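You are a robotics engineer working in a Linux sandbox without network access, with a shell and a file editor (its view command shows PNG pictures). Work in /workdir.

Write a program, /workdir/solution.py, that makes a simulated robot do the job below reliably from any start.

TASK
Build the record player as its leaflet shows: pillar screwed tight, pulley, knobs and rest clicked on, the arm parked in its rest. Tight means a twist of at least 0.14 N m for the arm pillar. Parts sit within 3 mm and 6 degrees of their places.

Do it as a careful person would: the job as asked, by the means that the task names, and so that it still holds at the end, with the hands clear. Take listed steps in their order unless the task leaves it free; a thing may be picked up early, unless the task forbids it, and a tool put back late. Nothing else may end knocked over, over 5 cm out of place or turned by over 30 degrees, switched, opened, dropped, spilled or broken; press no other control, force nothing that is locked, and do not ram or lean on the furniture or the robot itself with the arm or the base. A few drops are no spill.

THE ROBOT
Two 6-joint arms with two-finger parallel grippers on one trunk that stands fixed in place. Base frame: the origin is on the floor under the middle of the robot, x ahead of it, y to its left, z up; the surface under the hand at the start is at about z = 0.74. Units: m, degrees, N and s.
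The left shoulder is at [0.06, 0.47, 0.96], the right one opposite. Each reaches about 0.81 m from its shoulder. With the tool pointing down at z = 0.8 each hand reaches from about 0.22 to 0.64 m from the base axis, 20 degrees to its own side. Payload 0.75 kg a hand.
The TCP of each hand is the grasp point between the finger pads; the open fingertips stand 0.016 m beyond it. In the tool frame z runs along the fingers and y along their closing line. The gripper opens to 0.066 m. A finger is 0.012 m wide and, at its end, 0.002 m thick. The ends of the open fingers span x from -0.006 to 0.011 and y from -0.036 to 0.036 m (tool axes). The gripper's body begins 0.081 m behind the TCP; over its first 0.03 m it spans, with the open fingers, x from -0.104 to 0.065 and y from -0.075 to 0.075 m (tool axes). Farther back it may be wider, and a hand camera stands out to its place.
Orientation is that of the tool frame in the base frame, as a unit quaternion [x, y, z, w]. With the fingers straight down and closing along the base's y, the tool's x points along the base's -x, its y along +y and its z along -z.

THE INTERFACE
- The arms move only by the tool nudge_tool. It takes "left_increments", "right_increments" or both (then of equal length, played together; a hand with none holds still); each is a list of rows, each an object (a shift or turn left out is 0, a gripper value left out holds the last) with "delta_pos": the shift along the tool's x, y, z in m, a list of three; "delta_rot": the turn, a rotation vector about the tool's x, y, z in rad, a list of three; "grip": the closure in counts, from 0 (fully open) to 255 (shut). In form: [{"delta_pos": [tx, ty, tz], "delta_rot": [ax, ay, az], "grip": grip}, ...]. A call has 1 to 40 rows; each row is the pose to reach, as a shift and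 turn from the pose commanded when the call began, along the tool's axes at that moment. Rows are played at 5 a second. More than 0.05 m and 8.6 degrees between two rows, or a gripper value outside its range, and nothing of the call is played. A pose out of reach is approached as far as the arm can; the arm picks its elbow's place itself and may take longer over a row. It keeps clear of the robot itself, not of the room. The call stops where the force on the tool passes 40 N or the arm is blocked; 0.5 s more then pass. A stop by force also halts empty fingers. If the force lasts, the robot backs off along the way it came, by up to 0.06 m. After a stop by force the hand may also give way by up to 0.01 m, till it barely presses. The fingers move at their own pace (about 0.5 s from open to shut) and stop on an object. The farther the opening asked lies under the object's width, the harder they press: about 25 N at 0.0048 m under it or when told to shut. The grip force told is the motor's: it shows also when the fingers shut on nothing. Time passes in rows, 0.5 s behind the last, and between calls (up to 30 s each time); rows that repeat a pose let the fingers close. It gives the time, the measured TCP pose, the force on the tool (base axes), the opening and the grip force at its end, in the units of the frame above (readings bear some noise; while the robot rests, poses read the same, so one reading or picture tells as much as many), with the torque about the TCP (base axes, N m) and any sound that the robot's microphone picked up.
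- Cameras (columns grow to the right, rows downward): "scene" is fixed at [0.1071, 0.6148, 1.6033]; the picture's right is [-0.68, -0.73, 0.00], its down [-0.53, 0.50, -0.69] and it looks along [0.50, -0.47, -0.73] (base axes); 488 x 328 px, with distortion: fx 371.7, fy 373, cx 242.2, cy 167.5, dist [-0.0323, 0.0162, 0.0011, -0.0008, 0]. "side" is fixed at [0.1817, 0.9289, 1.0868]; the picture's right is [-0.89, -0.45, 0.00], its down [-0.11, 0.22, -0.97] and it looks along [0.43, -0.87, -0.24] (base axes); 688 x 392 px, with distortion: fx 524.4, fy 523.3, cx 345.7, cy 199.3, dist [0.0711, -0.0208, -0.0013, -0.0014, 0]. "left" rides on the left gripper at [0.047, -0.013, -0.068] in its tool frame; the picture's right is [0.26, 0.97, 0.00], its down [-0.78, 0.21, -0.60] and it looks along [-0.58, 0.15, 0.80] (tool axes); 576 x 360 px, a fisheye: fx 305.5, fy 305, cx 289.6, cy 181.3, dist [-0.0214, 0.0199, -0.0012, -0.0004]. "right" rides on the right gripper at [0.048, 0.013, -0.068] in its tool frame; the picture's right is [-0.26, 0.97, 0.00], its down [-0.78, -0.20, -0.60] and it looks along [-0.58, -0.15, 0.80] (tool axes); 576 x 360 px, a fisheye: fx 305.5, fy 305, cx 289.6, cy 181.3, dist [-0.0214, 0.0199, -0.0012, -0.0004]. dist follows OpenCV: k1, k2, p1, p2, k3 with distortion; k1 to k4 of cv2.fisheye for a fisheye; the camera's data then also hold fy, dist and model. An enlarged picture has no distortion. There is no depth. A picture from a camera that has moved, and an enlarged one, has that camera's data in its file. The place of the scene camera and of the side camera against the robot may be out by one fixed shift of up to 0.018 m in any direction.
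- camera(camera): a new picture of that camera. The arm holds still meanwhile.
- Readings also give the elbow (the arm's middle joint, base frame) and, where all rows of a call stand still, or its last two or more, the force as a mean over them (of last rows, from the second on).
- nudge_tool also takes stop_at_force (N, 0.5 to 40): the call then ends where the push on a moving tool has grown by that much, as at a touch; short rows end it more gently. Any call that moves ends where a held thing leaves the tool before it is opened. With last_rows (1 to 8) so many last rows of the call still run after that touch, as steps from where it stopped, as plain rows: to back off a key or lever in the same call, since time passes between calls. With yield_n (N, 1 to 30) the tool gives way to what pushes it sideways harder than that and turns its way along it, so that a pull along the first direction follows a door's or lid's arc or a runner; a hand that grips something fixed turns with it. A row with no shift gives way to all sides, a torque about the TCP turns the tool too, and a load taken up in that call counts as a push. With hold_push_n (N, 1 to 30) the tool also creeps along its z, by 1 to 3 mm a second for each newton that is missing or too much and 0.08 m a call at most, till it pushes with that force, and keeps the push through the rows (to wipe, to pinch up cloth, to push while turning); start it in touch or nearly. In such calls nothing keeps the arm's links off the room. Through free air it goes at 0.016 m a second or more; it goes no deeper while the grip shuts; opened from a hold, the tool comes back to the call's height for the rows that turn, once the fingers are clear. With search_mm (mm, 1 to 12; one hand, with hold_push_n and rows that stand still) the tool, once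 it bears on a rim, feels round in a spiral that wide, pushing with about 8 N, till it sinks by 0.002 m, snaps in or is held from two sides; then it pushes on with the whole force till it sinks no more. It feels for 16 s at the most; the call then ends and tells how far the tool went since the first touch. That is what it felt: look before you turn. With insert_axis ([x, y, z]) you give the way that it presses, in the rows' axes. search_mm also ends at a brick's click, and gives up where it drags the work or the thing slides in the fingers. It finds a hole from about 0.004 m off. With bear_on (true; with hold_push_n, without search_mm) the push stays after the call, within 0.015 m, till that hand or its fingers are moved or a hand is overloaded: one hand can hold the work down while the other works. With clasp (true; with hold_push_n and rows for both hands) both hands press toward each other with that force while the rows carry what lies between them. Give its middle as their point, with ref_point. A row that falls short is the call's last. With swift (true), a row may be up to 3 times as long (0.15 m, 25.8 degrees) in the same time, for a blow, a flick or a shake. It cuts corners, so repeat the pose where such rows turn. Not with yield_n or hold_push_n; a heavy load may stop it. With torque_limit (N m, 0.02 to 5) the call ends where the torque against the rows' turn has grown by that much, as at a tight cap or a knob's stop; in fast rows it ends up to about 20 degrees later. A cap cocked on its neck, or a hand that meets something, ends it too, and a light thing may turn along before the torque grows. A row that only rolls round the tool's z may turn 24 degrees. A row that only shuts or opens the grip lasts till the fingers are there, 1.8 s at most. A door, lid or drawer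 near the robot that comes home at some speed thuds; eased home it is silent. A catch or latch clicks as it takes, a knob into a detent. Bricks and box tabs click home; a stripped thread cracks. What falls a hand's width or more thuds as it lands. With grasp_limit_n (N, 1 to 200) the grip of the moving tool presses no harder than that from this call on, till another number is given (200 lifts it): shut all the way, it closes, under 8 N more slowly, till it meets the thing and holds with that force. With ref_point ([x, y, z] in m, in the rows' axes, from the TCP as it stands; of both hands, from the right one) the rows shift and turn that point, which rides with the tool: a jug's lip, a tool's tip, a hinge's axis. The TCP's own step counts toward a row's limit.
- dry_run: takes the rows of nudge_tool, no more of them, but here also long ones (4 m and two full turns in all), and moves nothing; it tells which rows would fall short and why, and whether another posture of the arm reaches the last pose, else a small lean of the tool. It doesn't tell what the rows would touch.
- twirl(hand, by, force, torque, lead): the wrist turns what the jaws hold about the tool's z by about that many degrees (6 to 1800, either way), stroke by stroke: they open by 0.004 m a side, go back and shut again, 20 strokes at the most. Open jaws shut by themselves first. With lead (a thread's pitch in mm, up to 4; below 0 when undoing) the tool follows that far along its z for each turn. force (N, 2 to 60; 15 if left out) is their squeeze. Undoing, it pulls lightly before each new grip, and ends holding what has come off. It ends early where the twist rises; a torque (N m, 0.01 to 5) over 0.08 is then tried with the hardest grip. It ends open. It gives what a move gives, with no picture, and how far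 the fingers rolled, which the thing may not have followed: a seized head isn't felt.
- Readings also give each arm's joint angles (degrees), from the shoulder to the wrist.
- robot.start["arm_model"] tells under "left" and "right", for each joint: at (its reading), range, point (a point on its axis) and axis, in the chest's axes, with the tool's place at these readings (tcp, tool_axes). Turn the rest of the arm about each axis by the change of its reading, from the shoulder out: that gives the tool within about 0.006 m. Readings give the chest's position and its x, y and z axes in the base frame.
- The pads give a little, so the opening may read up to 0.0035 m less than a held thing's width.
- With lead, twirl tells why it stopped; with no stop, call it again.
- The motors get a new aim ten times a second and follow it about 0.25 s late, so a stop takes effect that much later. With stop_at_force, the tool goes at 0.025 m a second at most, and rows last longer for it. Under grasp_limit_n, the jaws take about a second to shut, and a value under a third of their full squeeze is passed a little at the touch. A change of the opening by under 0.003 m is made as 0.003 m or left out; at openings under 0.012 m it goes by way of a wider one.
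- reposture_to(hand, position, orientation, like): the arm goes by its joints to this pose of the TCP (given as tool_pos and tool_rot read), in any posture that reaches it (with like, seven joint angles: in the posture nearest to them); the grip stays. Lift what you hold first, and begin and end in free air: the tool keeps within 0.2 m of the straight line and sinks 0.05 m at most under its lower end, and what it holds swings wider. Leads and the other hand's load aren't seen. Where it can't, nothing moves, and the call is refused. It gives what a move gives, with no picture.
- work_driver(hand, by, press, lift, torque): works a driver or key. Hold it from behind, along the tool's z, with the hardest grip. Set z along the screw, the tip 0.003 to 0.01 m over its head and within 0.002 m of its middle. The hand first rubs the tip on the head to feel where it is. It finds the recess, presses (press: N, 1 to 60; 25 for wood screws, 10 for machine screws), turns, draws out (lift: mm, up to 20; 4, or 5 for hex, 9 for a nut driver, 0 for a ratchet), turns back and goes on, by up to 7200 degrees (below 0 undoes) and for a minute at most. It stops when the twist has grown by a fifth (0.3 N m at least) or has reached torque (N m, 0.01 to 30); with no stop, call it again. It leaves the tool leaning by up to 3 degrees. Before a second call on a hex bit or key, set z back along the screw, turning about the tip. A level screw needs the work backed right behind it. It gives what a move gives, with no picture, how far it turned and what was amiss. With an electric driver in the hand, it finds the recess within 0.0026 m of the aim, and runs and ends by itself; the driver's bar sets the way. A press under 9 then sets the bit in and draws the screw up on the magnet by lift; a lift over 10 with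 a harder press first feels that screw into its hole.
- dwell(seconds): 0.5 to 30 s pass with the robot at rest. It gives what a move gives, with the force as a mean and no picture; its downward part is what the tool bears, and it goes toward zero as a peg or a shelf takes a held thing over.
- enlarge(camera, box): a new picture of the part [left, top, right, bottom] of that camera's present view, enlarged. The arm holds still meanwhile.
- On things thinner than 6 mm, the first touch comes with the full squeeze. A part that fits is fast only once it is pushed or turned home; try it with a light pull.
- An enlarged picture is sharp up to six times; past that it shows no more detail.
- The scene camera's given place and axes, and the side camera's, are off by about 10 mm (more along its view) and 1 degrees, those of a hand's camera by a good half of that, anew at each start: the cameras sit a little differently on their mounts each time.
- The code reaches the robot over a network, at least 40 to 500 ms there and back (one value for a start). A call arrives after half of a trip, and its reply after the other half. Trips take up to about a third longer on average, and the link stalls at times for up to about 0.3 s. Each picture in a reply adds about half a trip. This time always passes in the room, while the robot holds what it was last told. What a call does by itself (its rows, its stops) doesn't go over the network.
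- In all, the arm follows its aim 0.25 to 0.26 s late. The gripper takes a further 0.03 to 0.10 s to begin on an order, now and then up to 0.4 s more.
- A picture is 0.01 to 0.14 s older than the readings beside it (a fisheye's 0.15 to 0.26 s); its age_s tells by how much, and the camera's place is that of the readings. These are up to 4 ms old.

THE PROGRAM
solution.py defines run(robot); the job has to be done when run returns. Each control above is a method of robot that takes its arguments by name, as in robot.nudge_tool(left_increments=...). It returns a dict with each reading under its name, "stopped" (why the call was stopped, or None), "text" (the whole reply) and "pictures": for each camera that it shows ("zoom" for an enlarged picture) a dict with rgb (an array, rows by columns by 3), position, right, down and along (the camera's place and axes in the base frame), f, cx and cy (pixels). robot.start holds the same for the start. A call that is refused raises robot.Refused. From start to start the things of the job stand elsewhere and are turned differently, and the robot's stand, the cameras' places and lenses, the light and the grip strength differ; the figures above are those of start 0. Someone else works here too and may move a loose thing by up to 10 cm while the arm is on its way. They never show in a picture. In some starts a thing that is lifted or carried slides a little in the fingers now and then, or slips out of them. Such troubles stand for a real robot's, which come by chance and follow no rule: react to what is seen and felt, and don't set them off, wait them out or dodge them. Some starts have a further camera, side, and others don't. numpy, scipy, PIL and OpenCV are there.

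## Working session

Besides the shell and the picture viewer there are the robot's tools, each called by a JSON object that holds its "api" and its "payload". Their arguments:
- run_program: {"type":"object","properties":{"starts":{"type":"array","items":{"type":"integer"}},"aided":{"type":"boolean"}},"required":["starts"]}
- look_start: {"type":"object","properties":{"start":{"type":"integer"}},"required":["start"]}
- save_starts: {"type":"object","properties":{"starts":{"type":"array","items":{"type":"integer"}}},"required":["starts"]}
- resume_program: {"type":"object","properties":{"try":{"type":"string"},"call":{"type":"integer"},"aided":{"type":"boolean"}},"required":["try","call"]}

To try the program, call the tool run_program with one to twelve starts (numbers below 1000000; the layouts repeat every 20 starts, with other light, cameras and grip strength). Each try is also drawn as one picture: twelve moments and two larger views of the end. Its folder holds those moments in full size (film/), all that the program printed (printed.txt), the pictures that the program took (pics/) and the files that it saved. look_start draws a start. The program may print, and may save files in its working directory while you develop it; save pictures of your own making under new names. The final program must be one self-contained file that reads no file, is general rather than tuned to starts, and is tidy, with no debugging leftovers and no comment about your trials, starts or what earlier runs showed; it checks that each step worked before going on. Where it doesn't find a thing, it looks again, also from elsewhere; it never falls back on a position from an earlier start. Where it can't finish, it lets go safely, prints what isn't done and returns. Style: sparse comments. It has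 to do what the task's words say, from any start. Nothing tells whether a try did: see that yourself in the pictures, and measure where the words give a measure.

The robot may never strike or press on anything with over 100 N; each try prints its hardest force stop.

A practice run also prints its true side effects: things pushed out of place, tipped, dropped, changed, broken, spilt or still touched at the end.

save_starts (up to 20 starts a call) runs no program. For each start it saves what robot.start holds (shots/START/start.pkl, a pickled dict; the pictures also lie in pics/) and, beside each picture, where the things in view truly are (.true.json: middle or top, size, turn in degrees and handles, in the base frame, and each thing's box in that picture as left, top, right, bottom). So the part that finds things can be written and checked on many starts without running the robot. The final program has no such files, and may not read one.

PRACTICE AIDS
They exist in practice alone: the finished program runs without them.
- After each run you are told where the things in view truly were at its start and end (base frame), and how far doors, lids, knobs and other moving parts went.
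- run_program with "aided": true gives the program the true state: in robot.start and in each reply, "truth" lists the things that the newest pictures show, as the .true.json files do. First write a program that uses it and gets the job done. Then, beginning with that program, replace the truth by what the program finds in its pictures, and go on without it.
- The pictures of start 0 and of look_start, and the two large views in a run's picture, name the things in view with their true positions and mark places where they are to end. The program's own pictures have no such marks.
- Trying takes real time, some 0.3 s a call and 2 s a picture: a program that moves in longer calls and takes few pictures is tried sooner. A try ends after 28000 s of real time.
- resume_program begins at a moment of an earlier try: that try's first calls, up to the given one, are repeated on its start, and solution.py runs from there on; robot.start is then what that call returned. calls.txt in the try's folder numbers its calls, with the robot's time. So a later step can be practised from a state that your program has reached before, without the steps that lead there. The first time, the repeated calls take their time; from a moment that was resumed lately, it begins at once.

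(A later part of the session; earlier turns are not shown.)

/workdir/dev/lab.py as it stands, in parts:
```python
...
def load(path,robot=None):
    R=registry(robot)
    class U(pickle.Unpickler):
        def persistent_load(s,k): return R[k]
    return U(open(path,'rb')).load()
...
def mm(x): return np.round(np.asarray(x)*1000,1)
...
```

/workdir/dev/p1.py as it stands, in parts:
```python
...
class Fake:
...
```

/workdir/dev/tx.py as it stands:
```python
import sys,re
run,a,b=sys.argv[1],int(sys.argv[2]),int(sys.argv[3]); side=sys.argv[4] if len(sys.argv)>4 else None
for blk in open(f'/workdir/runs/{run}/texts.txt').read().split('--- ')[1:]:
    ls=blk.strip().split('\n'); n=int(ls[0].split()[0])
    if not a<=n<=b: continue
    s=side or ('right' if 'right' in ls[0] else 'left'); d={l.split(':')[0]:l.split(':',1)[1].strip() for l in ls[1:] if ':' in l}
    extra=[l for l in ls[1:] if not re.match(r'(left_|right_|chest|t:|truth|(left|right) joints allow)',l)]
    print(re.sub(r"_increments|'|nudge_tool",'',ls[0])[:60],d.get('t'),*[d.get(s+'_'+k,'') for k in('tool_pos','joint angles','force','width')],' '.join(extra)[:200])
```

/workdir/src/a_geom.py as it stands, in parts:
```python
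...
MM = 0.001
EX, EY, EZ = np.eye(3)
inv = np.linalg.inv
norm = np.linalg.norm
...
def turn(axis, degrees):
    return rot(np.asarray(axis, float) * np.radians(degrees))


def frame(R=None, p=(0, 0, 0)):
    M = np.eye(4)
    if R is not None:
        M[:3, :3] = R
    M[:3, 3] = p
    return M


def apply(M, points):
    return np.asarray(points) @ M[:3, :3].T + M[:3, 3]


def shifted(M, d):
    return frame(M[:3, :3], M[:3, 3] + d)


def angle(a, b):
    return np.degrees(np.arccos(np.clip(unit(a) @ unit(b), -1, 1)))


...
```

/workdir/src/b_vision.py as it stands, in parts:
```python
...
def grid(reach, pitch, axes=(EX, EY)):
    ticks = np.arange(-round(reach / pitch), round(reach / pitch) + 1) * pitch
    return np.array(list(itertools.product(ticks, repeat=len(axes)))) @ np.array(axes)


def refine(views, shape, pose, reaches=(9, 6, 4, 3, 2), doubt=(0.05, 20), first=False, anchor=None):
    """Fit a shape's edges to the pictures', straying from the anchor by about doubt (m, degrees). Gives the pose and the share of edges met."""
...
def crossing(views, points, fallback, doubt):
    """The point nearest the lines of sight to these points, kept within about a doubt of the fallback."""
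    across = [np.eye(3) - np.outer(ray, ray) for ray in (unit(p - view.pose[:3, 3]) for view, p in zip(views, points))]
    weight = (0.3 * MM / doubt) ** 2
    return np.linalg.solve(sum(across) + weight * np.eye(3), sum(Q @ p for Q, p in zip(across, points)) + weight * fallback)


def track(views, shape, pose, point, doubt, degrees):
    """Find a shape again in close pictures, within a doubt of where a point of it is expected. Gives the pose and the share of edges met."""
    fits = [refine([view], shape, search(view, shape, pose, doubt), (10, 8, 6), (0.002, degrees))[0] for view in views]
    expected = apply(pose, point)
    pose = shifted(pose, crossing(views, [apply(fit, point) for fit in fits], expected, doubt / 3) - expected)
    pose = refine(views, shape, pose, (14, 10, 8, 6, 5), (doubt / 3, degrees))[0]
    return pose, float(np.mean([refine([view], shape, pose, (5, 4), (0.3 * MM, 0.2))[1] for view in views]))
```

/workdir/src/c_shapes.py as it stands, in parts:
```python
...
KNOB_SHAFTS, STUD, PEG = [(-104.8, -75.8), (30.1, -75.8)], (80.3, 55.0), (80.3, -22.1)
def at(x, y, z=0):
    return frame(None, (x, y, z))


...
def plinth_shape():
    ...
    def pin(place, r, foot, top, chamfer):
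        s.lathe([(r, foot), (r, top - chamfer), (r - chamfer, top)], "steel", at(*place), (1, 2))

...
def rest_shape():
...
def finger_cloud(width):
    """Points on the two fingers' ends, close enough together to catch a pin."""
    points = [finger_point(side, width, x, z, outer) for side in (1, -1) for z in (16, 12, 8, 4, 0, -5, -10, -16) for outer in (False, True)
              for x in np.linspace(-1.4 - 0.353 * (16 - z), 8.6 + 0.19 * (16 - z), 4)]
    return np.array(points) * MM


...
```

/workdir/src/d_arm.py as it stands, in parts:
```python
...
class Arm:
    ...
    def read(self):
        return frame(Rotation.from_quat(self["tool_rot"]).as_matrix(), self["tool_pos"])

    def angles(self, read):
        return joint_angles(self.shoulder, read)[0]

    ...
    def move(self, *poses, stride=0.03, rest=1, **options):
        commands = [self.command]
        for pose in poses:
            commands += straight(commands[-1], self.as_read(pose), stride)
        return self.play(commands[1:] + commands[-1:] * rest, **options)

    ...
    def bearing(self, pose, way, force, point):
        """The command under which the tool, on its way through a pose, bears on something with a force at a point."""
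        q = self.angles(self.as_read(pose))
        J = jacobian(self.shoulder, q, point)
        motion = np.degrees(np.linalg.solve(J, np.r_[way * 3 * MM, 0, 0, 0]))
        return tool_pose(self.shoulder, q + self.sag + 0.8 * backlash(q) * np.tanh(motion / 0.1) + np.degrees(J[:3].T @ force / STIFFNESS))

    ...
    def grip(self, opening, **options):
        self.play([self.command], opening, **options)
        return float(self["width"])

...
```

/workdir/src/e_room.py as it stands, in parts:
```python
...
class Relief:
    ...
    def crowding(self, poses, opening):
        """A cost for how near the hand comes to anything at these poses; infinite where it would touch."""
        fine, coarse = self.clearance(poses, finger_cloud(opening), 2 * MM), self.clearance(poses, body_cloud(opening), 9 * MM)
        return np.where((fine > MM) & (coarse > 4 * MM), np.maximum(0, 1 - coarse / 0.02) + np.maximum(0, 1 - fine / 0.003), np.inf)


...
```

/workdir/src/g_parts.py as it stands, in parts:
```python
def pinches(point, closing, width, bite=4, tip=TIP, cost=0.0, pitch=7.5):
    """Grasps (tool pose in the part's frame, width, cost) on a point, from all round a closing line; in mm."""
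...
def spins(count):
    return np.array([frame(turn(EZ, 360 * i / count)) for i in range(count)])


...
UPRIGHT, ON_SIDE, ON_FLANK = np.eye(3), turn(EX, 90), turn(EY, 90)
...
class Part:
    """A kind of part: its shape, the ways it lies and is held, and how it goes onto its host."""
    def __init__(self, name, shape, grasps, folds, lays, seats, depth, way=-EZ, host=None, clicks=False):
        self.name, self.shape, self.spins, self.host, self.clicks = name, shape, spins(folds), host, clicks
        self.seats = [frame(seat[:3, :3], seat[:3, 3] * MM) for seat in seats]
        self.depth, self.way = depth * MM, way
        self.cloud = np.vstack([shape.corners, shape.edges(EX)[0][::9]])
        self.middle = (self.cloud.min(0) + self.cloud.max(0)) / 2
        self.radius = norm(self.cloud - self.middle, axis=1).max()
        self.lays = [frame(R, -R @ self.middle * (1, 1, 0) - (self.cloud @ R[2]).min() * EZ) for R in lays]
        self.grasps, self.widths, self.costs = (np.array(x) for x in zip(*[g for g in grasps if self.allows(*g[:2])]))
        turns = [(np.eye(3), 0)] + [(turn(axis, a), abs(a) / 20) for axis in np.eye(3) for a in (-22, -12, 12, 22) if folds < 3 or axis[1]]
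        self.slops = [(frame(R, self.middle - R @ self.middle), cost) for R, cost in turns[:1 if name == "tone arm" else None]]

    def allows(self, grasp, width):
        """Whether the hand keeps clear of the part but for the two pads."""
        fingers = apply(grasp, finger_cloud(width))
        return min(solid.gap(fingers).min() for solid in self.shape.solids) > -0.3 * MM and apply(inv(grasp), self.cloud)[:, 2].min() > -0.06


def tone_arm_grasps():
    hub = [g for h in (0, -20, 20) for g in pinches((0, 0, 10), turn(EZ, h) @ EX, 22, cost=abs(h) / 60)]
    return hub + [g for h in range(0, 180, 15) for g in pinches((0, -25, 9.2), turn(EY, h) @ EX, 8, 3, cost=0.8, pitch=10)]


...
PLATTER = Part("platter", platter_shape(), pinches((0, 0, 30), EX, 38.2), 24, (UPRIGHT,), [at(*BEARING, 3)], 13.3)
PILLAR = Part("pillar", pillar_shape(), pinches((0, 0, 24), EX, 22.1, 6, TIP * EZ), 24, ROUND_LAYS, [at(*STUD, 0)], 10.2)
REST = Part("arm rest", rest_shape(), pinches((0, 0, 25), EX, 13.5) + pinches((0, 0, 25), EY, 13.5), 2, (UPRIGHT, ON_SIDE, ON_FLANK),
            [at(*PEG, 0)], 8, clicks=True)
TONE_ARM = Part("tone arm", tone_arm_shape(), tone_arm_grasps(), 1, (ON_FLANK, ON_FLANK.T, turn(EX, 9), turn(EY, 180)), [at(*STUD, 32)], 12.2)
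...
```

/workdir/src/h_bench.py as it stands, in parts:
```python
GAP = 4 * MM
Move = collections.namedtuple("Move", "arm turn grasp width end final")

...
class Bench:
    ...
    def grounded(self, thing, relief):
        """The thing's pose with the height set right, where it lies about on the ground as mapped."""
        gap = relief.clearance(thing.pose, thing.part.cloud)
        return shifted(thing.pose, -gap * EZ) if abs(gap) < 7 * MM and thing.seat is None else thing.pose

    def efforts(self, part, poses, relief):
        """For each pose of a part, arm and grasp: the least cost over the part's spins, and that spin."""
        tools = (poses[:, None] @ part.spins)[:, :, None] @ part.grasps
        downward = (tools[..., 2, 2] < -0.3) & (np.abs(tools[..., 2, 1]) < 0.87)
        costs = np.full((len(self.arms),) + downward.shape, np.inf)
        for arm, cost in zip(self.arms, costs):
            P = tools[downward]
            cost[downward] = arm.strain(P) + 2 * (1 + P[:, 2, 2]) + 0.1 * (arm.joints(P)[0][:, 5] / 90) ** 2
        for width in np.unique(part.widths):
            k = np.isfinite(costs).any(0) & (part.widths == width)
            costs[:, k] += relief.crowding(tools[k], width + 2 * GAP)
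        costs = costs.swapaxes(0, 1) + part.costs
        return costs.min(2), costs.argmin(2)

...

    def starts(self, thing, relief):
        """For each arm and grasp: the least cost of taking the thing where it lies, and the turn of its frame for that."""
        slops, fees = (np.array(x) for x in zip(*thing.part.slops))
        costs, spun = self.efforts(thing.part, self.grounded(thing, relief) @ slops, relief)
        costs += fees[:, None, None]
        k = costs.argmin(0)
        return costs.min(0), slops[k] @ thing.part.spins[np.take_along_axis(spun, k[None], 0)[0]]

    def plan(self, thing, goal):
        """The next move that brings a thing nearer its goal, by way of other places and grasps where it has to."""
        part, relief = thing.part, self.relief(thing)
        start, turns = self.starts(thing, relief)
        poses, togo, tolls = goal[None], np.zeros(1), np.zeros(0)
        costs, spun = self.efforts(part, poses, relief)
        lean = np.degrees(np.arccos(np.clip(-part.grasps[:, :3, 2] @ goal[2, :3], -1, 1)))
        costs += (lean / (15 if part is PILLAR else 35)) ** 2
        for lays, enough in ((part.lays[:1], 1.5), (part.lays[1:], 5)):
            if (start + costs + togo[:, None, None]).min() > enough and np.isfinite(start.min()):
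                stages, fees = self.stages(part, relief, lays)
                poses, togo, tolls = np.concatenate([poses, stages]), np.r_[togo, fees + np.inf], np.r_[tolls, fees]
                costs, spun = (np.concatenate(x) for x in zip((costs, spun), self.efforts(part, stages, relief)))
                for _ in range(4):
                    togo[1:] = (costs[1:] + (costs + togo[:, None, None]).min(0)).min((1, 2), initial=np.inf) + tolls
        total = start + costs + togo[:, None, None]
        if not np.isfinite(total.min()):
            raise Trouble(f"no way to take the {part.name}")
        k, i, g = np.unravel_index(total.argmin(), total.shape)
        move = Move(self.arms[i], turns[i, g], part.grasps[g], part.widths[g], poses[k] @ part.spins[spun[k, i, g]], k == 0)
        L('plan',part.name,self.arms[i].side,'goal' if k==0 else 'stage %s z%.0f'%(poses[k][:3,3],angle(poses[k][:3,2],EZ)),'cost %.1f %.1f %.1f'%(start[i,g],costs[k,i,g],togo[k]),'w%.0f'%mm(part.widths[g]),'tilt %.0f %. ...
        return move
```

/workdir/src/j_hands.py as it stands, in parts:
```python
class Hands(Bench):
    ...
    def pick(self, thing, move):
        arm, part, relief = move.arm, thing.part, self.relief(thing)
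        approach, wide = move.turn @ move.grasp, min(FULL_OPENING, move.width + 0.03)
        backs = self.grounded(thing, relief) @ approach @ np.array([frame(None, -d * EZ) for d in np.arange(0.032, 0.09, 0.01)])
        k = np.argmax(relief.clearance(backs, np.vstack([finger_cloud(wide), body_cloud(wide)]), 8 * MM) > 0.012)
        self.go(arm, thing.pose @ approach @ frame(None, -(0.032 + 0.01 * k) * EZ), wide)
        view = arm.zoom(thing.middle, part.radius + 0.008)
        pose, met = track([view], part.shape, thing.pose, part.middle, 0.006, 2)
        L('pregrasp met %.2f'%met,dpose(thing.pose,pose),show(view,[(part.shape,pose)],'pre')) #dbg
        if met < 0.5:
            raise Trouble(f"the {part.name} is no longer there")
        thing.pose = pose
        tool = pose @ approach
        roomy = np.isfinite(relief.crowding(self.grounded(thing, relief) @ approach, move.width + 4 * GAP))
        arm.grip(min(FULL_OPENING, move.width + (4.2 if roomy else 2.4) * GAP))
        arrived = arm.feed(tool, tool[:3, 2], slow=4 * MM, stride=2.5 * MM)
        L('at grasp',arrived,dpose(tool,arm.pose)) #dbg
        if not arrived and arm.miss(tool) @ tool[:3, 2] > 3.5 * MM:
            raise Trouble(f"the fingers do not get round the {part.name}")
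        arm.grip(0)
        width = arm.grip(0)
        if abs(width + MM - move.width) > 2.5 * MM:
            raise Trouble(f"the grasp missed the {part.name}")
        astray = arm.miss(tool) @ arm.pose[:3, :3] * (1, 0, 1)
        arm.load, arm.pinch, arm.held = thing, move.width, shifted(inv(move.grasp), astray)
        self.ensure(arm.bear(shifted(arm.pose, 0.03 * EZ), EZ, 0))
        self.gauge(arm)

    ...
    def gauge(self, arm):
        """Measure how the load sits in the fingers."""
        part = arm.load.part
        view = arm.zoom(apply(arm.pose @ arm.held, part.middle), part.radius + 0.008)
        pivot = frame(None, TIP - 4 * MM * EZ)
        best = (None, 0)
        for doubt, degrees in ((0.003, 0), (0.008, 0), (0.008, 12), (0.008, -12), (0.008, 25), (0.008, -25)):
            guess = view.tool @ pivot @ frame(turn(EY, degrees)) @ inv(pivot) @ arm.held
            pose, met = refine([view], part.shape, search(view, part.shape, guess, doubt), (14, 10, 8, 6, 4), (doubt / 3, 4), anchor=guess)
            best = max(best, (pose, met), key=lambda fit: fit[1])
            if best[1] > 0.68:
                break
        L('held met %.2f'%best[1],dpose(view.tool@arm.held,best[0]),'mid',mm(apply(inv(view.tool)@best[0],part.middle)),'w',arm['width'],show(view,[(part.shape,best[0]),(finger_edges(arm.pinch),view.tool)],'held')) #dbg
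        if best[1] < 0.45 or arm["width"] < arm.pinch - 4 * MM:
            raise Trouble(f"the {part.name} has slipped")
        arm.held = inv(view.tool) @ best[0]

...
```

View /workdir/pics/m.png

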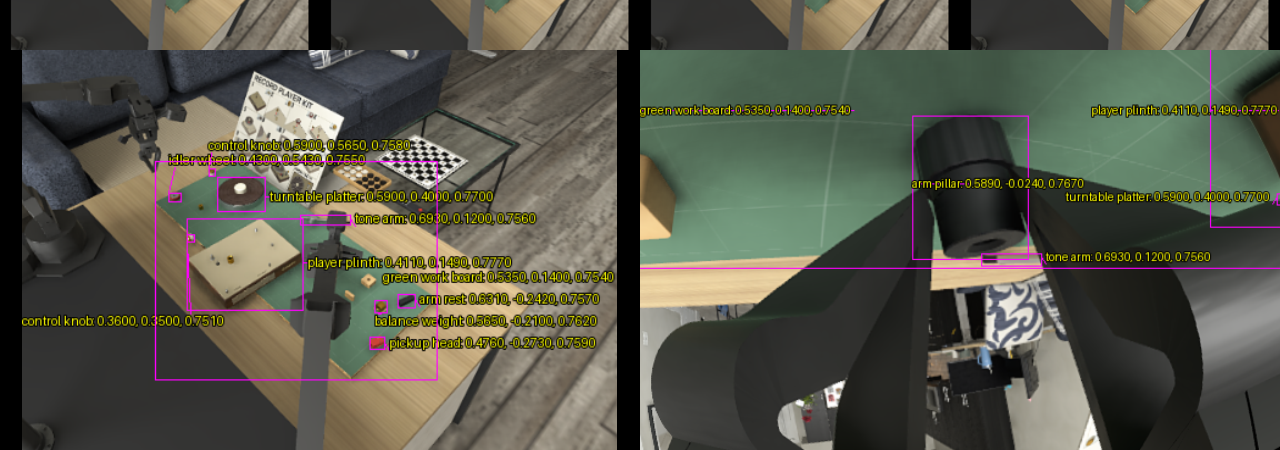

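```bash
cd /workdir; python - <<'E'
import re
def sub(f,a,b,n=1):
    s=open(f).read(); assert s.count(a)>=1,(f,a); open(f,'w').write(s.replace(a,b) if n==0 else s.replace(a,b,n))
sub('src/b_vision.py','''    pose = shifted(pose, crossing(views, [apply(fit, point) for fit in fits], expected, doubt / 3) - expected)
    pose = refine(views, shape, pose, (14, 10, 8, 6, 5), (doubt / 3, degrees))[0]
    return pose, float(np.mean([refine([view], shape, pose, (5, 4), (0.3 * MM, 0.2))[1] for view in views]))''',
'''    moved = shifted(pose, crossing(views, [apply(fit, point) for fit in fits], expected, doubt / 3) - expected)
    fits = [refine(views, shape, start, (14, 10, 8, 6, 5), (doubt / 3, degrees))[0] for start in (pose, moved)]
    fits = [(fit, float(np.mean([refine([view], shape, fit, (5, 4), (0.3 * MM, 0.2))[1] for view in views]))) for fit in fits]
    return max(fits, key=lambda fit: fit[1] - 0.05 * (norm(apply(fit[0], point) - expected) / doubt) ** 2)''')
sub('src/c_shapes.py','"steel", at(*place), (1, 2))','"steel", at(*place))')
sub('src/a_geom.py','''def angle(a, b):''','''def about(point, R):
    """The turn R about a point."""
    return frame(R, point - R @ point)


def angle(a, b):''')
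sub('src/g_parts.py','''        turns = [(np.eye(3), 0)] + [(turn(axis, a), abs(a) / 20) for axis in np.eye(3) for a in (-22, -12, 12, 22) if folds < 3 or axis[1]]
        self.slops = [(frame(R, self.middle - R @ self.middle), cost) for R, cost in turns[:1 if name == "tone arm" else None]]
''','')
sub('src/g_parts.py','''        fingers = apply(grasp, finger_cloud(width))
''','''        fingers = apply(grasp, (finger_cloud(width)[:, None] + grid(2 * MM, 2 * MM, (EX, EZ))[1::2]).reshape(-1, 3))
''')
sub('src/g_parts.py','pinches((0, 0, 24), EX, 22.1, 6, TIP * EZ)','pinches((0, 0, 25), EX, 22.1, 6, TIP * EZ) + pinches((0, 0, 26), EX, 22.1, 3, cost=0.4)')
sub('src/g_parts.py','''REST = Part("arm rest", rest_shape(), pinches((0, 0, 25), EX, 13.5) + pinches((0, 0, 25), EY, 13.5), 2, (UPRIGHT, ON_SIDE, ON_FLANK),
            [at(*PEG, 0)], 8, clicks=True)''','''REST = Part("arm rest", rest_shape(), rest_grasps(), 2, (UPRIGHT, ON_SIDE, ON_FLANK), [at(*PEG, 0)], 8, clicks=True)''')
sub('src/g_parts.py','''def tone_arm_grasps():''','''def rest_grasps():
    return [g for closing in (EX, EY) for z, bite, cost in ((26, 4, 0), (26, 1, 0.3), (13, 2.5, 0.5)) for g in pinches((0, 0, z), closing, 13.5, bite, cost=cost)]


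def tone_arm_grasps():''')
sub('src/h_bench.py','''Move = collections.namedtuple("Move", "arm turn grasp width end final")''',
'''PINCH = TIP - 4 * MM * EZ
SLOPS = [(about(PINCH, turn(EZ, a) @ turn(EX, b)), np.hypot(a, b)) for a in (0, -15, 15, -30, 30, -42, 42) for b in (0, -12, 12, -22, 22)]
Move = collections.namedtuple("Move", "arm approach opening grasp width end final")''')
sub('src/h_bench.py','''    def efforts(self, part, poses, relief):''','''    def efforts(self, part, poses, relief, slop=np.eye(4), spread=0.0):''')
sub('src/h_bench.py','''[:, :, None] @ part.grasps
''','''[:, :, None] @ (part.grasps @ slop)
''')
sub('src/h_bench.py','relief.crowding(tools[k], width + 2 * GAP)','relief.crowding(tools[k], width + 2 * GAP + spread)')
s=open('src/h_bench.py').read()
a=s.index('    def starts('); b=s.index('    def plan(')
s=s[:a]+'''    def starts(self, thing, relief):
        """For each arm and grasp: the least cost of taking the thing where it lies, the tool's pose on it and the opening for that.
        Fingers that come askew turn the thing as they shut."""
        part, pose = thing.part, self.grounded(thing, relief)
        slops, askew = (np.array(x) for x in zip(*SLOPS))
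        costs, spun = (np.concatenate(x) for x in zip(*[self.efforts(part, pose[None], relief, slop, 0.4 * MM * a) for slop, a in SLOPS]))
        costs += (askew * (0.05 + part.radius))[:, None, None]
        k = costs.argmin(0)
        return costs.min(0), part.spins[np.take_along_axis(spun, k[None], 0)[0]] @ part.grasps @ slops[k], part.widths + 2 * GAP + 0.4 * MM * askew[k]

'''+s[b:]
s=s.replace('start, turns = self.starts(thing, relief)','start, approaches, openings = self.starts(thing, relief)')
s=s.replace('Move(self.arms[i], turns[i, g], part.grasps[g]','Move(self.arms[i], approaches[i, g], openings[i, g], part.grasps[g]')
s=s.replace("'w%.0f'%mm(part.widths[g]),'tilt %.0f %.0f'%(angle((thing.pose@move.turn@move.grasp)","'w%.0f/%.0f'%(mm(part.widths[g]),mm(move.opening)),'tilt %.0f %.0f'%(angle((thing.pose@move.approach)")
open('src/h_bench.py','w').write(s)
sub('src/j_hands.py','approach, wide = move.turn @ move.grasp, min(FULL_OPENING, move.width + 0.03)','approach, wide = move.approach, min(FULL_OPENING, move.opening + 0.022)')
sub('src/j_hands.py','''move.width + 4 * GAP))
        arm.grip(min(FULL_OPENING, move.width + (4.2 if roomy else 2.4) * GAP))
        arrived''','''move.opening + 2 * GAP))
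        arm.grip(min(FULL_OPENING, move.opening + (2.2 if roomy else 0.4) * GAP))
        arrived''')
sub('src/j_hands.py','''        pivot = frame(None, TIP - 4 * MM * EZ)
''','')
sub('src/j_hands.py','view.tool @ pivot @ frame(turn(EY, degrees)) @ inv(pivot) @ arm.held','view.tool @ about(PINCH, turn(EY, degrees)) @ arm.held')
E
time python dev/p1.py 6 9 10 11 16 2>&1 | cut -c1-250
```

```text
[('pulley', 96), ('idler wheel', 96), ('knob', 96), ('platter', 40), ('pillar', 114), ('arm rest', 576), ('tone arm', 502), ('balance weight', 96), ('pickup head', 192)]
--- 6
pulley 0s left goal cost 0.0 0.0 0.0 w14/22 tilt 0 0
idler wheel 0s left goal cost 0.0 0.0 0.0 w36/44 tilt 0 0
knob 0s left goal cost 0.0 0.0 0.0 w22/30 tilt 0 0
knob 2s left stage [0.411 0.278 0.761] z90 cost 0.2 0.1 6.5 w22/30 tilt 15 0 | left goal cost 1.4 1.6 0.0 w22/30 tilt 53 38
platter 0s left goal cost 0.0 0.0 0.0 w38/46 tilt 0 0
pillar 1s right stage [0.295 0.    0.74 ] z0 cost 0.4 0.6 1.5 w22/30 tilt 38 38 | left goal cost 0.0 0.0 0.0 w22/30 tilt 0 0
arm rest 2s right stage [0.295 0.    0.74 ] z0 cost 2.4 1.3 1.6 w14/29 tilt 36 53 | left goal cost 0.0 0.0 0.0 w14/22 tilt 0 0
tone arm 1s left stage [0.495 0.198 0.824] z0 cost 0.6 0.8 1.6 w22/30 tilt 31 45 | left goal cost 0.1 0.0 0.0 w22/30 tilt 0 0
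balance weight 2s right stage [ 0.304 -0.     0.752] z90 cost 0.0 0.0 3.6 w23/31 tilt 0 0 | left goal cost 0.0 0.1 0.0 w23/31 tilt 0 0
pickup head 0s right stage [0.279 0.    0.752] z0 cost 0.0 0.0 1.7 w18/26 tilt 0 0 | left goal cost 0.1 0.1 0.0 w18/26 tilt 8 8
--- 9
pulley 0s left goal cost 0.0 0.0 0.0 w14/22 tilt 0 0
idler wheel 0s left goal cost 0.0 0.0 0.0 w36/44 tilt 0 0
knob 0s left goal cost 0.0 0.0 0.0 w22/30 tilt 0 0
knob 0s left goal cost 0.1 0.3 0.0 w22/30 tilt 15 15
platter 0s left goal cost 0.0 0.0 0.0 w38/46 tilt 0 0
pillar 1s right stage [0.25 0.   0.74] z0 cost 0.2 0.9 3.6 w22/30 tilt 23 23 | left goal cost 0.5 1.6 0.0 w22/30 tilt 15 15
arm rest 2s right stage [ 0.514 -0.293  0.757] z90 cost 0.7 0.8 5.0 w14/22 tilt 30 30 | right goal cost 1.4 2.1 0.0 w14/22 tilt 53 38
tone arm 1s right stage [0.517 0.112 0.824] z0 cost 1.2 1.7 1.7 w22/30 tilt 44 53 | left goal cost 0.1 0.1 0.0 w22/30 tilt 8 8
balance weight 2s right stage [0.256 0.    0.752] z90 cost 0.6 0.7 4.4 w23/31 tilt 8 8 | left goal cost 0.7 0.2 0.0 w23/31 tilt 8 8
pickup head 0s right goal cost 0.2 0.9 0.0 w18/26 tilt 23 23
--- 10
pulley 0s no way to take the pulley
idler wheel 0s left goal cost 0.1 0.3 0.0 w36/44 tilt 8 8
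knob 0s left goal cost 0.0 0.0 0.0 w22/30 tilt 0 0
knob 0s left goal cost 0.1 0.1 0.0 w22/30 tilt 8 8
platter 0s left goal cost 0.0 0.1 0.0 w38/46 tilt 8 8
pillar 1s right goal cost 0.1 1.1 0.0 w22/30 tilt 15 15
arm rest 2s right stage [ 0.469 -0.323  0.757] z90 cost 0.0 0.1 4.9 w14/22 tilt 0 0 | right goal cost 1.5 2.0 0.0 w14/22 tilt 53 38
tone arm 0s right goal cost 0.2 0.6 0.0 w22/30 tilt 26 23
balance weight 0s right goal cost 0.0 0.6 0.0 w23/31 tilt 8 17
pickup head 0s right goal cost 0.0 0.0 0.0 w18/26 tilt 0 0
--- 11
pulley 0s left goal cost 3.1 0.3 0.0 w14/28 tilt 15 15
idler wheel 0s left goal cost 0.6 0.6 0.0 w36/44 tilt 8 23
knob 0s left goal cost 0.0 0.0 0.0 w22/30 tilt 0 0
knob 0s left goal cost 0.0 0.0 0.0 w22/30 tilt 0 0
platter 0s left goal cost 0.0 0.0 0.0 w38/46 tilt 0 0
pillar 2s left goal cost 2.0 4.7 0.0 w22/30 tilt 30 30
arm rest 2s right stage [ 0.505 -0.39   0.74 ] z0 cost 2.9 1.5 2.4 w14/32 tilt 32 60 | right goal cost 0.2 0.8 0.0 w14/22 tilt 23 23
tone arm 1s left goal cost 2.9 3.7 0.0 w8/16 tilt 46 46
balance weight 0s right goal cost 0.0 1.9 0.0 w23/31 tilt 8 45
pickup head 1s right stage [ 0.426 -0.154  0.762] z0 cost 2.0 1.1 2.0 w32/40 tilt 45 45 | right goal cost 0.1 0.4 0.0 w18/26 tilt 15 15
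--- 16
pulley 0s left goal cost 0.0 0.0 0.0 w14/22 tilt 0 0
idler wheel 0s left goal cost 0.1 0.1 0.0 w36/44 tilt 8 8
knob 0s left goal cost 0.1 0.0 0.0 w22/30 tilt 0 0
knob 0s left goal cost 0.0 0.0 0.0 w22/30 tilt 0 0
platter 0s left goal cost 0.0 0.0 0.0 w38/46 tilt 0 0
pillar 0s right goal cost 0.4 2.8 0.0 w22/30 tilt 23 23
arm rest 2s right stage [ 0.435 -0.147  0.757] z90 cost 2.3 0.4 5.1 w14/26 tilt 14 8 | right goal cost 1.6 2.0 0.0 w14/22 tilt 53 38
tone arm 0s right goal cost 0.6 1.6 0.0 w22/30 tilt 31 30
balance weight 0s right goal cost 0.2 0.8 0.0 w23/31 tilt 15 33
pickup head 0s right goal cost 0.0 0.2 0.0 w18/26 tilt 8 8
real	0m36.295s
user	0m29.926s
sys	0m5.700s
```

{"api": "run_program", "payload": {"starts": [10,18,9,6,3,8,16,19], "aided": true}}

```text
start 10: the program ran to its end; ended at 395 s after 210 calls; force stops 0; side effects: player rest is still touched; player rest does not stay where it was left; picture: runs/019_start10/film.png
truly, at the start (base frame, m): player plinth middle [0.483, 0.015, 0.779], turned -91.0 degrees; idler wheel middle [0.445, 0.408, 0.755], turned 88.0 degrees; turntable platter middle [0.576, 0.322, 0.77], turned 21.0 degrees; tone arm middle [0.599, -0.243, 0.764], turned -68.0 degrees; balance weight middle [0.545, -0.335, 0.762], turned -91.0 degrees; pickup head middle [0.411, -0.214, 0.759], turned -78.0 degrees; motor pulley middle [0.606, 0.085, 0.757], turned 34.0 degrees; arm pillar middle [0.463, -0.333, 0.766], turned 68.0 degrees; arm rest middle [0.368, -0.33, 0.757], turned -71.0 degrees; control knob middle [0.405, 0.351, 0.758], turned 163.0 degrees; control knob middle [0.444, 0.169, 0.758], turned 48.0 degrees; green work board middle [0.518, 0.015, 0.754], turned -91.0 degrees
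truly, at the end (base frame, m): player plinth middle [0.481, 0.001, 0.779], turned -94.0 degrees; idler wheel middle [0.445, 0.408, 0.755], turned 88.0 degrees; turntable platter middle [0.576, 0.322, 0.77], turned 21.0 degrees; tone arm middle [0.599, -0.243, 0.764], turned -68.0 degrees; balance weight middle [0.545, -0.335, 0.762], turned -91.0 degrees; pickup head middle [0.411, -0.214, 0.759], turned -78.0 degrees; motor pulley middle [0.606, 0.085, 0.757], turned 34.0 degrees; arm pillar middle [0.53, -0.083, 0.809], turned 58.0 degrees; arm rest middle [0.463, -0.039, 0.841], turned -90.0 degrees; control knob middle [0.405, 0.351, 0.758], turned 163.0 degrees; control knob middle [0.444, 0.169, 0.758], turned 48.0 degrees; green work board middle [0.518, 0.015, 0.754], turned -91.0 degrees

start 18: the program ran to its end; ended at 177 s after 85 calls; force stops 0; side effects: none; picture: runs/019_start18/film.png
truly, at the start (base frame, m): player plinth middle [0.505, -0.055, 0.779], turned -91.0 degrees; idler wheel middle [0.389, 0.418, 0.755], turned -159.0 degrees; turntable platter middle [0.586, 0.252, 0.77], turned -90.0 degrees; tone arm middle [0.508, -0.301, 0.76], turned 166.0 degrees; balance weight middle [0.561, -0.358, 0.762], turned -90.0 degrees; pickup head middle [0.524, -0.463, 0.756], turned -1.0 degrees; motor pulley middle [0.373, -0.077, 0.757], turned 96.0 degrees; arm pillar middle [0.371, 0.055, 0.766], turned -170.0 degrees; arm rest middle [0.561, -0.458, 0.747], turned -96.0 degrees; control knob middle [0.386, 0.187, 0.758], turned 147.0 degrees; control knob middle [0.435, 0.141, 0.758], turned -104.0 degrees; green work board middle [0.531, -0.008, 0.754], turned -90.0 degrees
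truly, at the end (base frame, m): player plinth middle [0.505, -0.055, 0.779], turned -91.0 degrees; idler wheel middle [0.389, 0.418, 0.755], turned -159.0 degrees; turntable platter middle [0.586, 0.252, 0.77], turned -90.0 degrees; tone arm middle [0.508, -0.301, 0.76], turned 166.0 degrees; balance weight middle [0.561, -0.358, 0.762], turned -90.0 degrees; pickup head middle [0.524, -0.463, 0.756], turned -1.0 degrees; motor pulley middle [0.373, -0.077, 0.757], turned 96.0 degrees; arm pillar middle [0.629, -0.147, 0.762], turned 89.0 degrees; arm rest middle [0.561, -0.458, 0.747], turned -96.0 degrees; control knob middle [0.386, 0.187, 0.758], turned 147.0 degrees; control knob middle [0.435, 0.141, 0.758], turned -104.0 degrees; green work board middle [0.531, -0.008, 0.754], turned -90.0 degrees

start 9: the program ran to its end; ended at 1298 s after 532 calls; force stops 0; side effects: none; picture: runs/019_start9/film.png
truly, at the start (base frame, m): player plinth middle [0.433, 0.063, 0.778], turned -4.0 degrees; idler wheel middle [0.562, 0.489, 0.755], turned 79.0 degrees; turntable platter middle [0.605, 0.329, 0.77], turned -89.0 degrees; tone arm middle [0.456, -0.296, 0.76], turned 158.0 degrees; balance weight middle [0.588, -0.282, 0.762], turned -89.0 degrees; pickup head middle [0.453, -0.119, 0.759], turned 39.0 degrees; motor pulley middle [0.475, 0.409, 0.757], turned 82.0 degrees; arm pillar middle [0.684, -0.269, 0.766], turned 162.0 degrees; arm rest middle [0.654, -0.17, 0.757], turned 139.0 degrees; control knob middle [0.434, 0.455, 0.758], turned 116.0 degrees; control knob middle [0.486, 0.491, 0.758], turned 73.0 degrees; green work board middle [0.553, 0.068, 0.754], turned -89.0 degrees
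truly, at the end (base frame, m): player plinth middle [0.433, 0.063, 0.778], turned -4.0 degrees; idler wheel middle [0.562, 0.489, 0.755], turned 79.0 degrees; turntable platter middle [0.605, 0.329, 0.77], turned -89.0 degrees; tone arm middle [0.456, -0.296, 0.76], turned 158.0 degrees; balance weight middle [0.588, -0.282, 0.762], turned -89.0 degrees; pickup head middle [0.453, -0.119, 0.759], turned 39.0 degrees; motor pulley middle [0.475, 0.409, 0.757], turned 82.0 degrees; arm pillar middle [0.551, 0.132, 0.806], turned 117.0 degrees; arm rest middle [0.654, -0.094, 0.757], turned 138.0 degrees; control knob middle [0.434, 0.455, 0.758], turned 116.0 degrees; control knob middle [0.486, 0.491, 0.758], turned 73.0 degrees; green work board middle [0.553, 0.068, 0.754], turned -89.0 degrees

start 6: the program ran to its end; ended at 92 s after 34 calls; force stops 0; side effects: none; picture: runs/019_start6/film.png
truly, at the start (base frame, m): player plinth middle [0.411, 0.149, 0.777], turned -4.0 degrees; idler wheel middle [0.43, 0.543, 0.755], turned -5.0 degrees; turntable platter middle [0.59, 0.4, 0.77], turned -90.0 degrees; tone arm middle [0.693, 0.12, 0.756], turned 53.0 degrees; balance weight middle [0.565, -0.21, 0.762], turned -90.0 degrees; pickup head middle [0.476, -0.273, 0.759], turned 71.0 degrees; motor pulley middle [0.46, 0.438, 0.757], turned -145.0 degrees; arm pillar middle [0.59, -0.025, 0.766], turned 67.0 degrees; arm rest middle [0.631, -0.242, 0.757], turned -142.0 degrees; control knob middle [0.59, 0.565, 0.758], turned -125.0 degrees; control knob middle [0.36, 0.35, 0.751], turned 85.0 degrees; green work board middle [0.535, 0.14, 0.754], turned -90.0 degrees
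truly, at the end (base frame, m): player plinth middle [0.411, 0.149, 0.777], turned -4.0 degrees; idler wheel middle [0.43, 0.543, 0.755], turned -5.0 degrees; turntable platter middle [0.59, 0.4, 0.77], turned -90.0 degrees; tone arm middle [0.693, 0.12, 0.756], turned 53.0 degrees; balance weight middle [0.565, -0.21, 0.762], turned -90.0 degrees; pickup head middle [0.476, -0.273, 0.759], turned 71.0 degrees; motor pulley middle [0.46, 0.438, 0.757], turned -145.0 degrees; arm pillar middle [0.501, 0.0, 0.766], turned 66.0 degrees; arm rest middle [0.631, -0.242, 0.757], turned -140.0 degrees; control knob middle [0.59, 0.565, 0.758], turned -125.0 degrees; control knob middle [0.36, 0.35, 0.751], turned 85.0 degrees; green work board middle [0.535, 0.14, 0.754], turned -90.0 degrees

start 3: the program ran to its end; ended at 759 s after 485 calls; force stops 0; side effects: player arm is still touched; picture: runs/019_start3/film.png
truly, at the start (base frame, m): player plinth middle [0.538, -0.033, 0.779], turned -91.0 degrees; idler wheel middle [0.475, 0.151, 0.755], turned -97.0 degrees; turntable platter middle [0.632, 0.225, 0.77], turned -91.0 degrees; tone arm middle [0.461, -0.357, 0.76], turned 89.0 degrees; balance weight middle [0.597, -0.384, 0.762], turned -91.0 degrees; pickup head middle [0.697, -0.147, 0.759], turned 151.0 degrees; motor pulley middle [0.62, 0.345, 0.757], turned -109.0 degrees; arm pillar middle [0.622, -0.278, 0.766], turned 129.0 degrees; arm rest middle [0.582, -0.246, 0.757], turned -21.0 degrees; control knob middle [0.415, 0.064, 0.758], turned -51.0 degrees; control knob middle [0.435, 0.369, 0.758], turned -17.0 degrees
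truly, at the end (base frame, m): player plinth middle [0.538, -0.033, 0.779], turned -91.0 degrees; idler wheel middle [0.475, 0.151, 0.755], turned -97.0 degrees; turntable platter middle [0.632, 0.225, 0.77], turned -91.0 degrees; tone arm middle [0.555, -0.161, 0.871], turned -90.0 degrees; balance weight middle [0.597, -0.384, 0.762], turned -91.0 degrees; pickup head middle [0.697, -0.147, 0.759], turned 151.0 degrees; motor pulley middle [0.62, 0.345, 0.757], turned -109.0 degrees; arm pillar middle [0.565, -0.089, 0.805], turned 30.0 degrees; arm rest middle [0.514, -0.113, 0.816], turned -91.0 degrees; control knob middle [0.415, 0.064, 0.758], turned -51.0 degrees; control knob middle [0.435, 0.369, 0.758], turned -17.0 degrees; green work board middle [0.573, -0.034, 0.754], turned -91.0 degrees

start 8: the program ran to its end; ended at 703 s after 414 calls; force stops 0; side effects: none; picture: runs/019_start8/film.png
truly, at the start (base frame, m): player plinth middle [0.449, -0.05, 0.777], turned -2.0 degrees; idler wheel middle [0.42, 0.198, 0.755], turned -72.0 degrees; turntable platter middle [0.616, 0.251, 0.77], turned -37.0 degrees; tone arm middle [0.689, -0.2, 0.764], turned -27.0 degrees; balance weight middle [0.605, -0.337, 0.762], turned -90.0 degrees; pickup head middle [0.442, -0.325, 0.759], turned -126.0 degrees; motor pulley middle [0.581, 0.083, 0.757], turned 31.0 degrees; arm pillar middle [0.567, -0.343, 0.766], turned -86.0 degrees; arm rest middle [0.435, -0.289, 0.757], turned -130.0 degrees; control knob middle [0.436, 0.4, 0.758], turned 145.0 degrees; control knob middle [0.504, 0.437, 0.758], turned 5.0 degrees; green work board middle [0.577, 0.013, 0.754], turned -90.0 degrees
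truly, at the end (base frame, m): player plinth middle [0.449, -0.05, 0.777], turned -2.0 degrees; idler wheel middle [0.42, 0.198, 0.755], turned -72.0 degrees; turntable platter middle [0.616, 0.251, 0.77], turned -37.0 degrees; tone arm middle [0.689, -0.2, 0.764], turned -28.0 degrees; balance weight middle [0.605, -0.337, 0.762], turned -90.0 degrees; pickup head middle [0.442, -0.325, 0.759], turned -126.0 degrees; motor pulley middle [0.581, 0.083, 0.757], turned 31.0 degrees; arm pillar middle [0.562, 0.011, 0.806], turned -71.0 degrees; arm rest middle [0.524, -0.342, 0.773], turned -72.0 degrees; control knob middle [0.436, 0.4, 0.758], turned 145.0 degrees; control knob middle [0.504, 0.437, 0.758], turned 5.0 degrees; green work board middle [0.577, 0.013, 0.754], turned -90.0 degrees

start 16: the program ran to its end; ended at 349 s after 239 calls; force stops 0; side effects: player plinth is still touched; picture: runs/019_start16/film.png
truly, at the start (base frame, m): player plinth middle [0.489, 0.072, 0.779], turned -91.0 degrees; idler wheel middle [0.43, 0.446, 0.755], turned 119.0 degrees; turntable platter middle [0.579, 0.391, 0.77], turned 144.0 degrees; tone arm middle [0.475, -0.203, 0.766], turned 80.0 degrees; balance weight middle [0.55, -0.279, 0.762], turned -91.0 degrees; pickup head middle [0.469, -0.331, 0.759], turned 156.0 degrees; motor pulley middle [0.385, 0.267, 0.757], turned -129.0 degrees; arm pillar middle [0.605, -0.093, 0.766], turned 39.0 degrees; arm rest middle [0.555, -0.079, 0.757], turned -146.0 degrees; control knob middle [0.363, 0.164, 0.758], turned 48.0 degrees; control knob middle [0.366, 0.336, 0.758], turned 13.0 degrees; green work board middle [0.524, 0.071, 0.754], turned -91.0 degrees; record player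 kit leaflet middle [0.803, 0.37, 0.873], turned -90.0 degrees
truly, at the end (base frame, m): player plinth middle [0.483, 0.061, 0.779], turned -94.0 degrees; idler wheel middle [0.43, 0.447, 0.755], turned 119.0 degrees; turntable platter middle [0.579, 0.391, 0.77], turned 144.0 degrees; tone arm middle [0.475, -0.202, 0.766], turned 80.0 degrees; balance weight middle [0.55, -0.279, 0.762], turned -91.0 degrees; pickup head middle [0.469, -0.331, 0.759], turned 156.0 degrees; motor pulley middle [0.385, 0.267, 0.757], turned -129.0 degrees; arm pillar middle [0.532, -0.023, 0.81], turned -21.0 degrees; arm rest middle [0.55, -0.091, 0.757], turned -148.0 degrees; control knob middle [0.363, 0.164, 0.758], turned 48.0 degrees; control knob middle [0.366, 0.336, 0.758], turned 13.0 degrees; green work board middle [0.525, 0.071, 0.754], turned -91.0 degrees

start 19: the program ran to its end; ended at 595 s after 398 calls; force stops 0; side effects: none; picture: runs/019_start19/film.png
truly, at the start (base frame, m): player plinth middle [0.454, -0.078, 0.778], turned -177.0 degrees; idler wheel middle [0.585, 0.381, 0.755], turned -152.0 degrees; turntable platter middle [0.59, 0.25, 0.77], turned -90.0 degrees; tone arm middle [0.676, -0.38, 0.756], turned 130.0 degrees; balance weight middle [0.565, -0.36, 0.762], turned -90.0 degrees; pickup head middle [0.468, -0.242, 0.759], turned -87.0 degrees; motor pulley middle [0.376, 0.17, 0.757], turned -108.0 degrees; arm pillar middle [0.323, -0.23, 0.752], turned 106.0 degrees; arm rest middle [0.51, -0.235, 0.757], turned 86.0 degrees; control knob middle [0.454, 0.408, 0.758], turned -70.0 degrees; control knob middle [0.421, 0.291, 0.758], turned 59.0 degrees; green work board middle [0.535, -0.01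, 0.754], turned -90.0 degrees
truly, at the end (base frame, m): player plinth middle [0.454, -0.078, 0.778], turned -177.0 degrees; idler wheel middle [0.585, 0.381, 0.755], turned -152.0 degrees; turntable platter middle [0.59, 0.25, 0.77], turned -90.0 degrees; tone arm middle [0.214, 0.034, 0.749], turned 82.0 degrees; balance weight middle [0.211, -0.027, 0.752], turned -9.0 degrees; pickup head middle [0.468, -0.242, 0.759], turned -87.0 degrees; motor pulley middle [0.376, 0.17, 0.757], turned -108.0 degrees; arm pillar middle [0.376, -0.137, 0.806], turned -3.0 degrees; arm rest middle [0.372, -0.06, 0.813], turned 4.0 degrees; control knob middle [0.454, 0.408, 0.758], turned -70.0 degrees; control knob middle [0.421, 0.291, 0.758], turned 59.0 degrees; green work board middle [0.535, -0.01, 0.754], turned -90.0 degrees
```

```bash
cd /workdir; cat > lg.sh <<'E'
#!/bin/bash
# lg.sh run start [tail]
grep -vE "^     feed|^(left|right) [0-9] met|^  File|^    +[~^a-z]|Traceback|^  push|^ion" runs/$1_start$2/log.txt | sed -E 's/ +/ /g; s/\[ /[/g; s/ \]/]/g; s/stopped in row ([0-9]+) \([a-z]+ hand\): (.{22})[^;]*;[a-z ]* one/STOP r\1 \2/' | cut -c1-170 | tail -n ${3:-12}
E
chmod +x lg.sh; for s in 10 18 6 16; do echo "=== $s"; ./lg.sh 019 $s 14; done
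```

```text
=== 10
held met 0.81 [-0.7 -0. 0.2] [0.8 1.3 1.3] mid [5.3 -0.3 17.1] w 0.0129 14
held met 0.83 [0. -0. -0.] [-0.1 0. 0.3] mid [5.3 -0.3 17.1] w 0.0129 15
== CK staged call 186 t 358 cpu 21
locate arm rest met 0.75 [0.3 0.8 0.8] [-0.3 0. -1.5] [16, 17]
plan arm rest right goal cost 0.0 0.1 0.0 w14/22 tilt 8 8
pregrasp met 0.77 [-0. 0.2 1.1] [-0.5 -0. -0.] 18
at grasp True [1.7 -0.2 0.8] [-0.1 0.2 -0.1]
held met 0.74 [0.4 -1.1 0.6] [0.3 -0.3 0.2] mid [2.7 0.3 13.9] w 0.0129 19
== CK picked call 203 t 386 cpu 22
held met 0.75 [-0.1 -0. -0.] [-0.1 0.2 -0.2] mid [2.7 0.2 13.9] w 0.0129 20
plinth met 0.25 [-0.1 -0.9 -0.2] [-0.1 0.1 0.3] [21]
aim met 0.13 [-1.8 -5.3 -2.8] [5.3 -1.9 -2.8] [0. -0. 0.] [22, 23]
<run_path>.Trouble: the place for the arm rest does not show

=== 18
held met 0.66 [0.1 0.6 0.7] [-0.6 -0.5 0.] mid [2. 0. 18.2] w 0.021 5
== CK picked call 49 t 117 cpu 16
held met 0.70 [0.2 0. -1.2] [-1.5 -0.3 0.] mid [1.7 -0.1 19.4] w 0.021 6
plinth met 0.65 [-0.3 0.2 -1.1] [-0.2 -0. -0.1] [7]
aim met 0.57 [1. 0.3 -1.5] [-0.3 1. -1.4] [0. 0. 0.] [8, 9]
 fed left 7.5 side [-0. -0.3 0.] ang 0.6 F [2.7 1.2 -0.4] T [0.02 0.01 0.04] w 0.021 61
== CK entered call 61 t 128 cpu 17
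 twist 80 None by -80.0 z [1.5 1.9 14.2] T [0.07 -0.03 0.] F [-7. -4.6 -0.1] w 0.021 62
 twist 170 None by -168.0 z [1. 2.5 25.6] T [0.03 -0.05 0.03] F [-5.6 -4.3 -0.9] w 0.0 71
 twist 170 None by -167.6 z [2. 2.2 39.1] T [0.03 -0.07 0.01] F [-6.4 -5.2 0.] w 0.0 78
 REFUSED nudge_tool row 1 steps farther than a row can; nothing moved
, in twist
Refused: row 1 steps farther than a row can; nothing moved

=== 6
 resync [6.1 10.5 16.7] [-1.4 1.6 -0.3]
plinth [406.1 157.7 791.2] [0.1 -1.3 -2.]
== CK cal call 28 t 72 cpu 11
locate pillar met 0.19 [-4.2 -10.2 -0.2] [-2.8 0.1 0.] [0, 1]
plan pillar right stage [0.295 0. 0.74] z0 cost 0.4 0.6 1.5 w22/30 tilt 38 38
pregrasp met 0.12 [-0.8 0.9 -0.1] [0.1 -0.3 -0.] 2
<run_path>.Trouble: the pillar is no longer there

=== 16
 twist 60 None by -56.7 z [7.2 -3.7 11.6] T [0.12 0.03 0.03] F [-4.9 -6.9 -3.6] w 0.0196 177
 twist 60 None by -56.3 z [7.8 -2.5 11.2] T [0.09 -0.03 0.05] F [-7.1 -9.3 -2.6] w 0.0192 187
 twist 60 None by -56.7 z [10. -2.9 10.6] T [0.15 -0.02 0.08] F [-5.5 -7.8 -2.1] w 0.0192 198
 twist 60 None by -56.5 z [10.6 -4.1 10.] T [0.13 -0.02 0.08] F [-6.6 -10.3 -2.] w 0.0184 208
 twist 60 STOP r8 the held thing left th by -55.6 z [-3. 0.1 16.9] T [0.12 -0.06 0.04] F [-3.7 -4.4 0.] w 0.0 217
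== CK tight call 217 t 307 cpu 15
locate pillar met 0.34 [18.9 -6.4 -1.8] [0.8 0.5 0.] [8, 9]
== CK done call 226 t 322 cpu 16
locate arm rest met 0.78 [29.1 1.3 16.2] [-62.4 -62.8 73.3] [10, 11]
plan arm rest right stage [0.493 -0.4 0.747] z90 cost 0.5 0.6 5.4 w14/22 tilt 22 23
pregrasp met 0.84 [-0.3 -0.2 0.6] [-0.3 -0.2 -2.7] 12
at grasp False [-0.3 -4. -5.5] [0.1 -1.6 0.2]
<run_path>.Trouble: the fingers do not get round the arm rest
```

```bash
cd /workdir; python dev/tx.py 019_start18 58 64; cat > /tmp/a.py <<'E'
exec(open('/workdir/dev/exp.py').read())
j=load('/workdir/runs/019_start18/ck_61.pkl',Fake()); a=j.active
print('cmd',a.angles(a.command),'\nread',a.angles(a.read()),'\nsag',a.sag,'\nslack',a.slack)
mouth=a.held[:3,3]; print(a.angles(a.bearing(a.pose,0*EZ,-2*EZ,mouth)), a.offsets, apply(inv(j.plinth)@a.pose,mouth)*1000)
E
python /tmp/a.py
```

```text
58  {right: 1} 126.0 [0.5568, -0.1342, 0.84] [33.1, 51.2, 0.0, 51.3, 2.9, 67.3, 7.0] [6.4, 5.0, -1.2] 0.021 
59  {right: 1} 126.7 [0.558, -0.134, 0.8404] [33.1, 51.1, 0.0, 51.4, 2.8, 66.8, 7.4] [3.0, 2.4, 0.2] 0.021 
60  {right: 1} 127.5 [0.5582, -0.1337, 0.8395] [33.1, 51.1, 0.0, 51.6, 2.9, 66.4, 7.3] [3.6, 1.3, 2.4] 0.021 
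61  {right: 1} 128.4 [0.5575, -0.1335, 0.8375] [33.2, 51.0, 0.0, 52.4, 3.0, 65.7, 7.3] [2.7, 1.2, -0.4] 0.021 
62  {right: 11, torque_limit: 0.2} 131.3 [0.5587, -0.1323, 0.8419] [36.0, 60.4, 0.0, 32.7, -5.7, 83.5, 90.8] [-7.0, -4.6, -0.1] 0.021 
63  {right: 4} 132.9 [0.56, -0.1311, 0.8454] [36.0, 60.6, 0.0, 31.7, -5.6, 83.9, 90.8] [-4.1, -2.5, -1.0] 0.021 
64  {right: 1} 133.8 [0.5602, -0.1304, 0.8509] [36.0, 60.4, 0.0, 30.9, -5.5, 84.6, 90.7] [-5.0, -5.1, 0.1] 0.038 
cmd [33.194 49.874 53.271  2.601 65.076  7.084] 
read [33.176 50.921 52.393  2.96  65.736  7.386] 
sag [-0.039 -1.272  0.605 -0.12  -0.529 -0.008] 
slack [ 0.1    0.234  0.24  -0.1   -0.15  -0.1  ]
[33.137 49.872 53.125  2.813 65.265  7.376] [ 0.745  0.259  0.098 -2.686  1.973 -1.657] [79.705 55.977  6.034]
```

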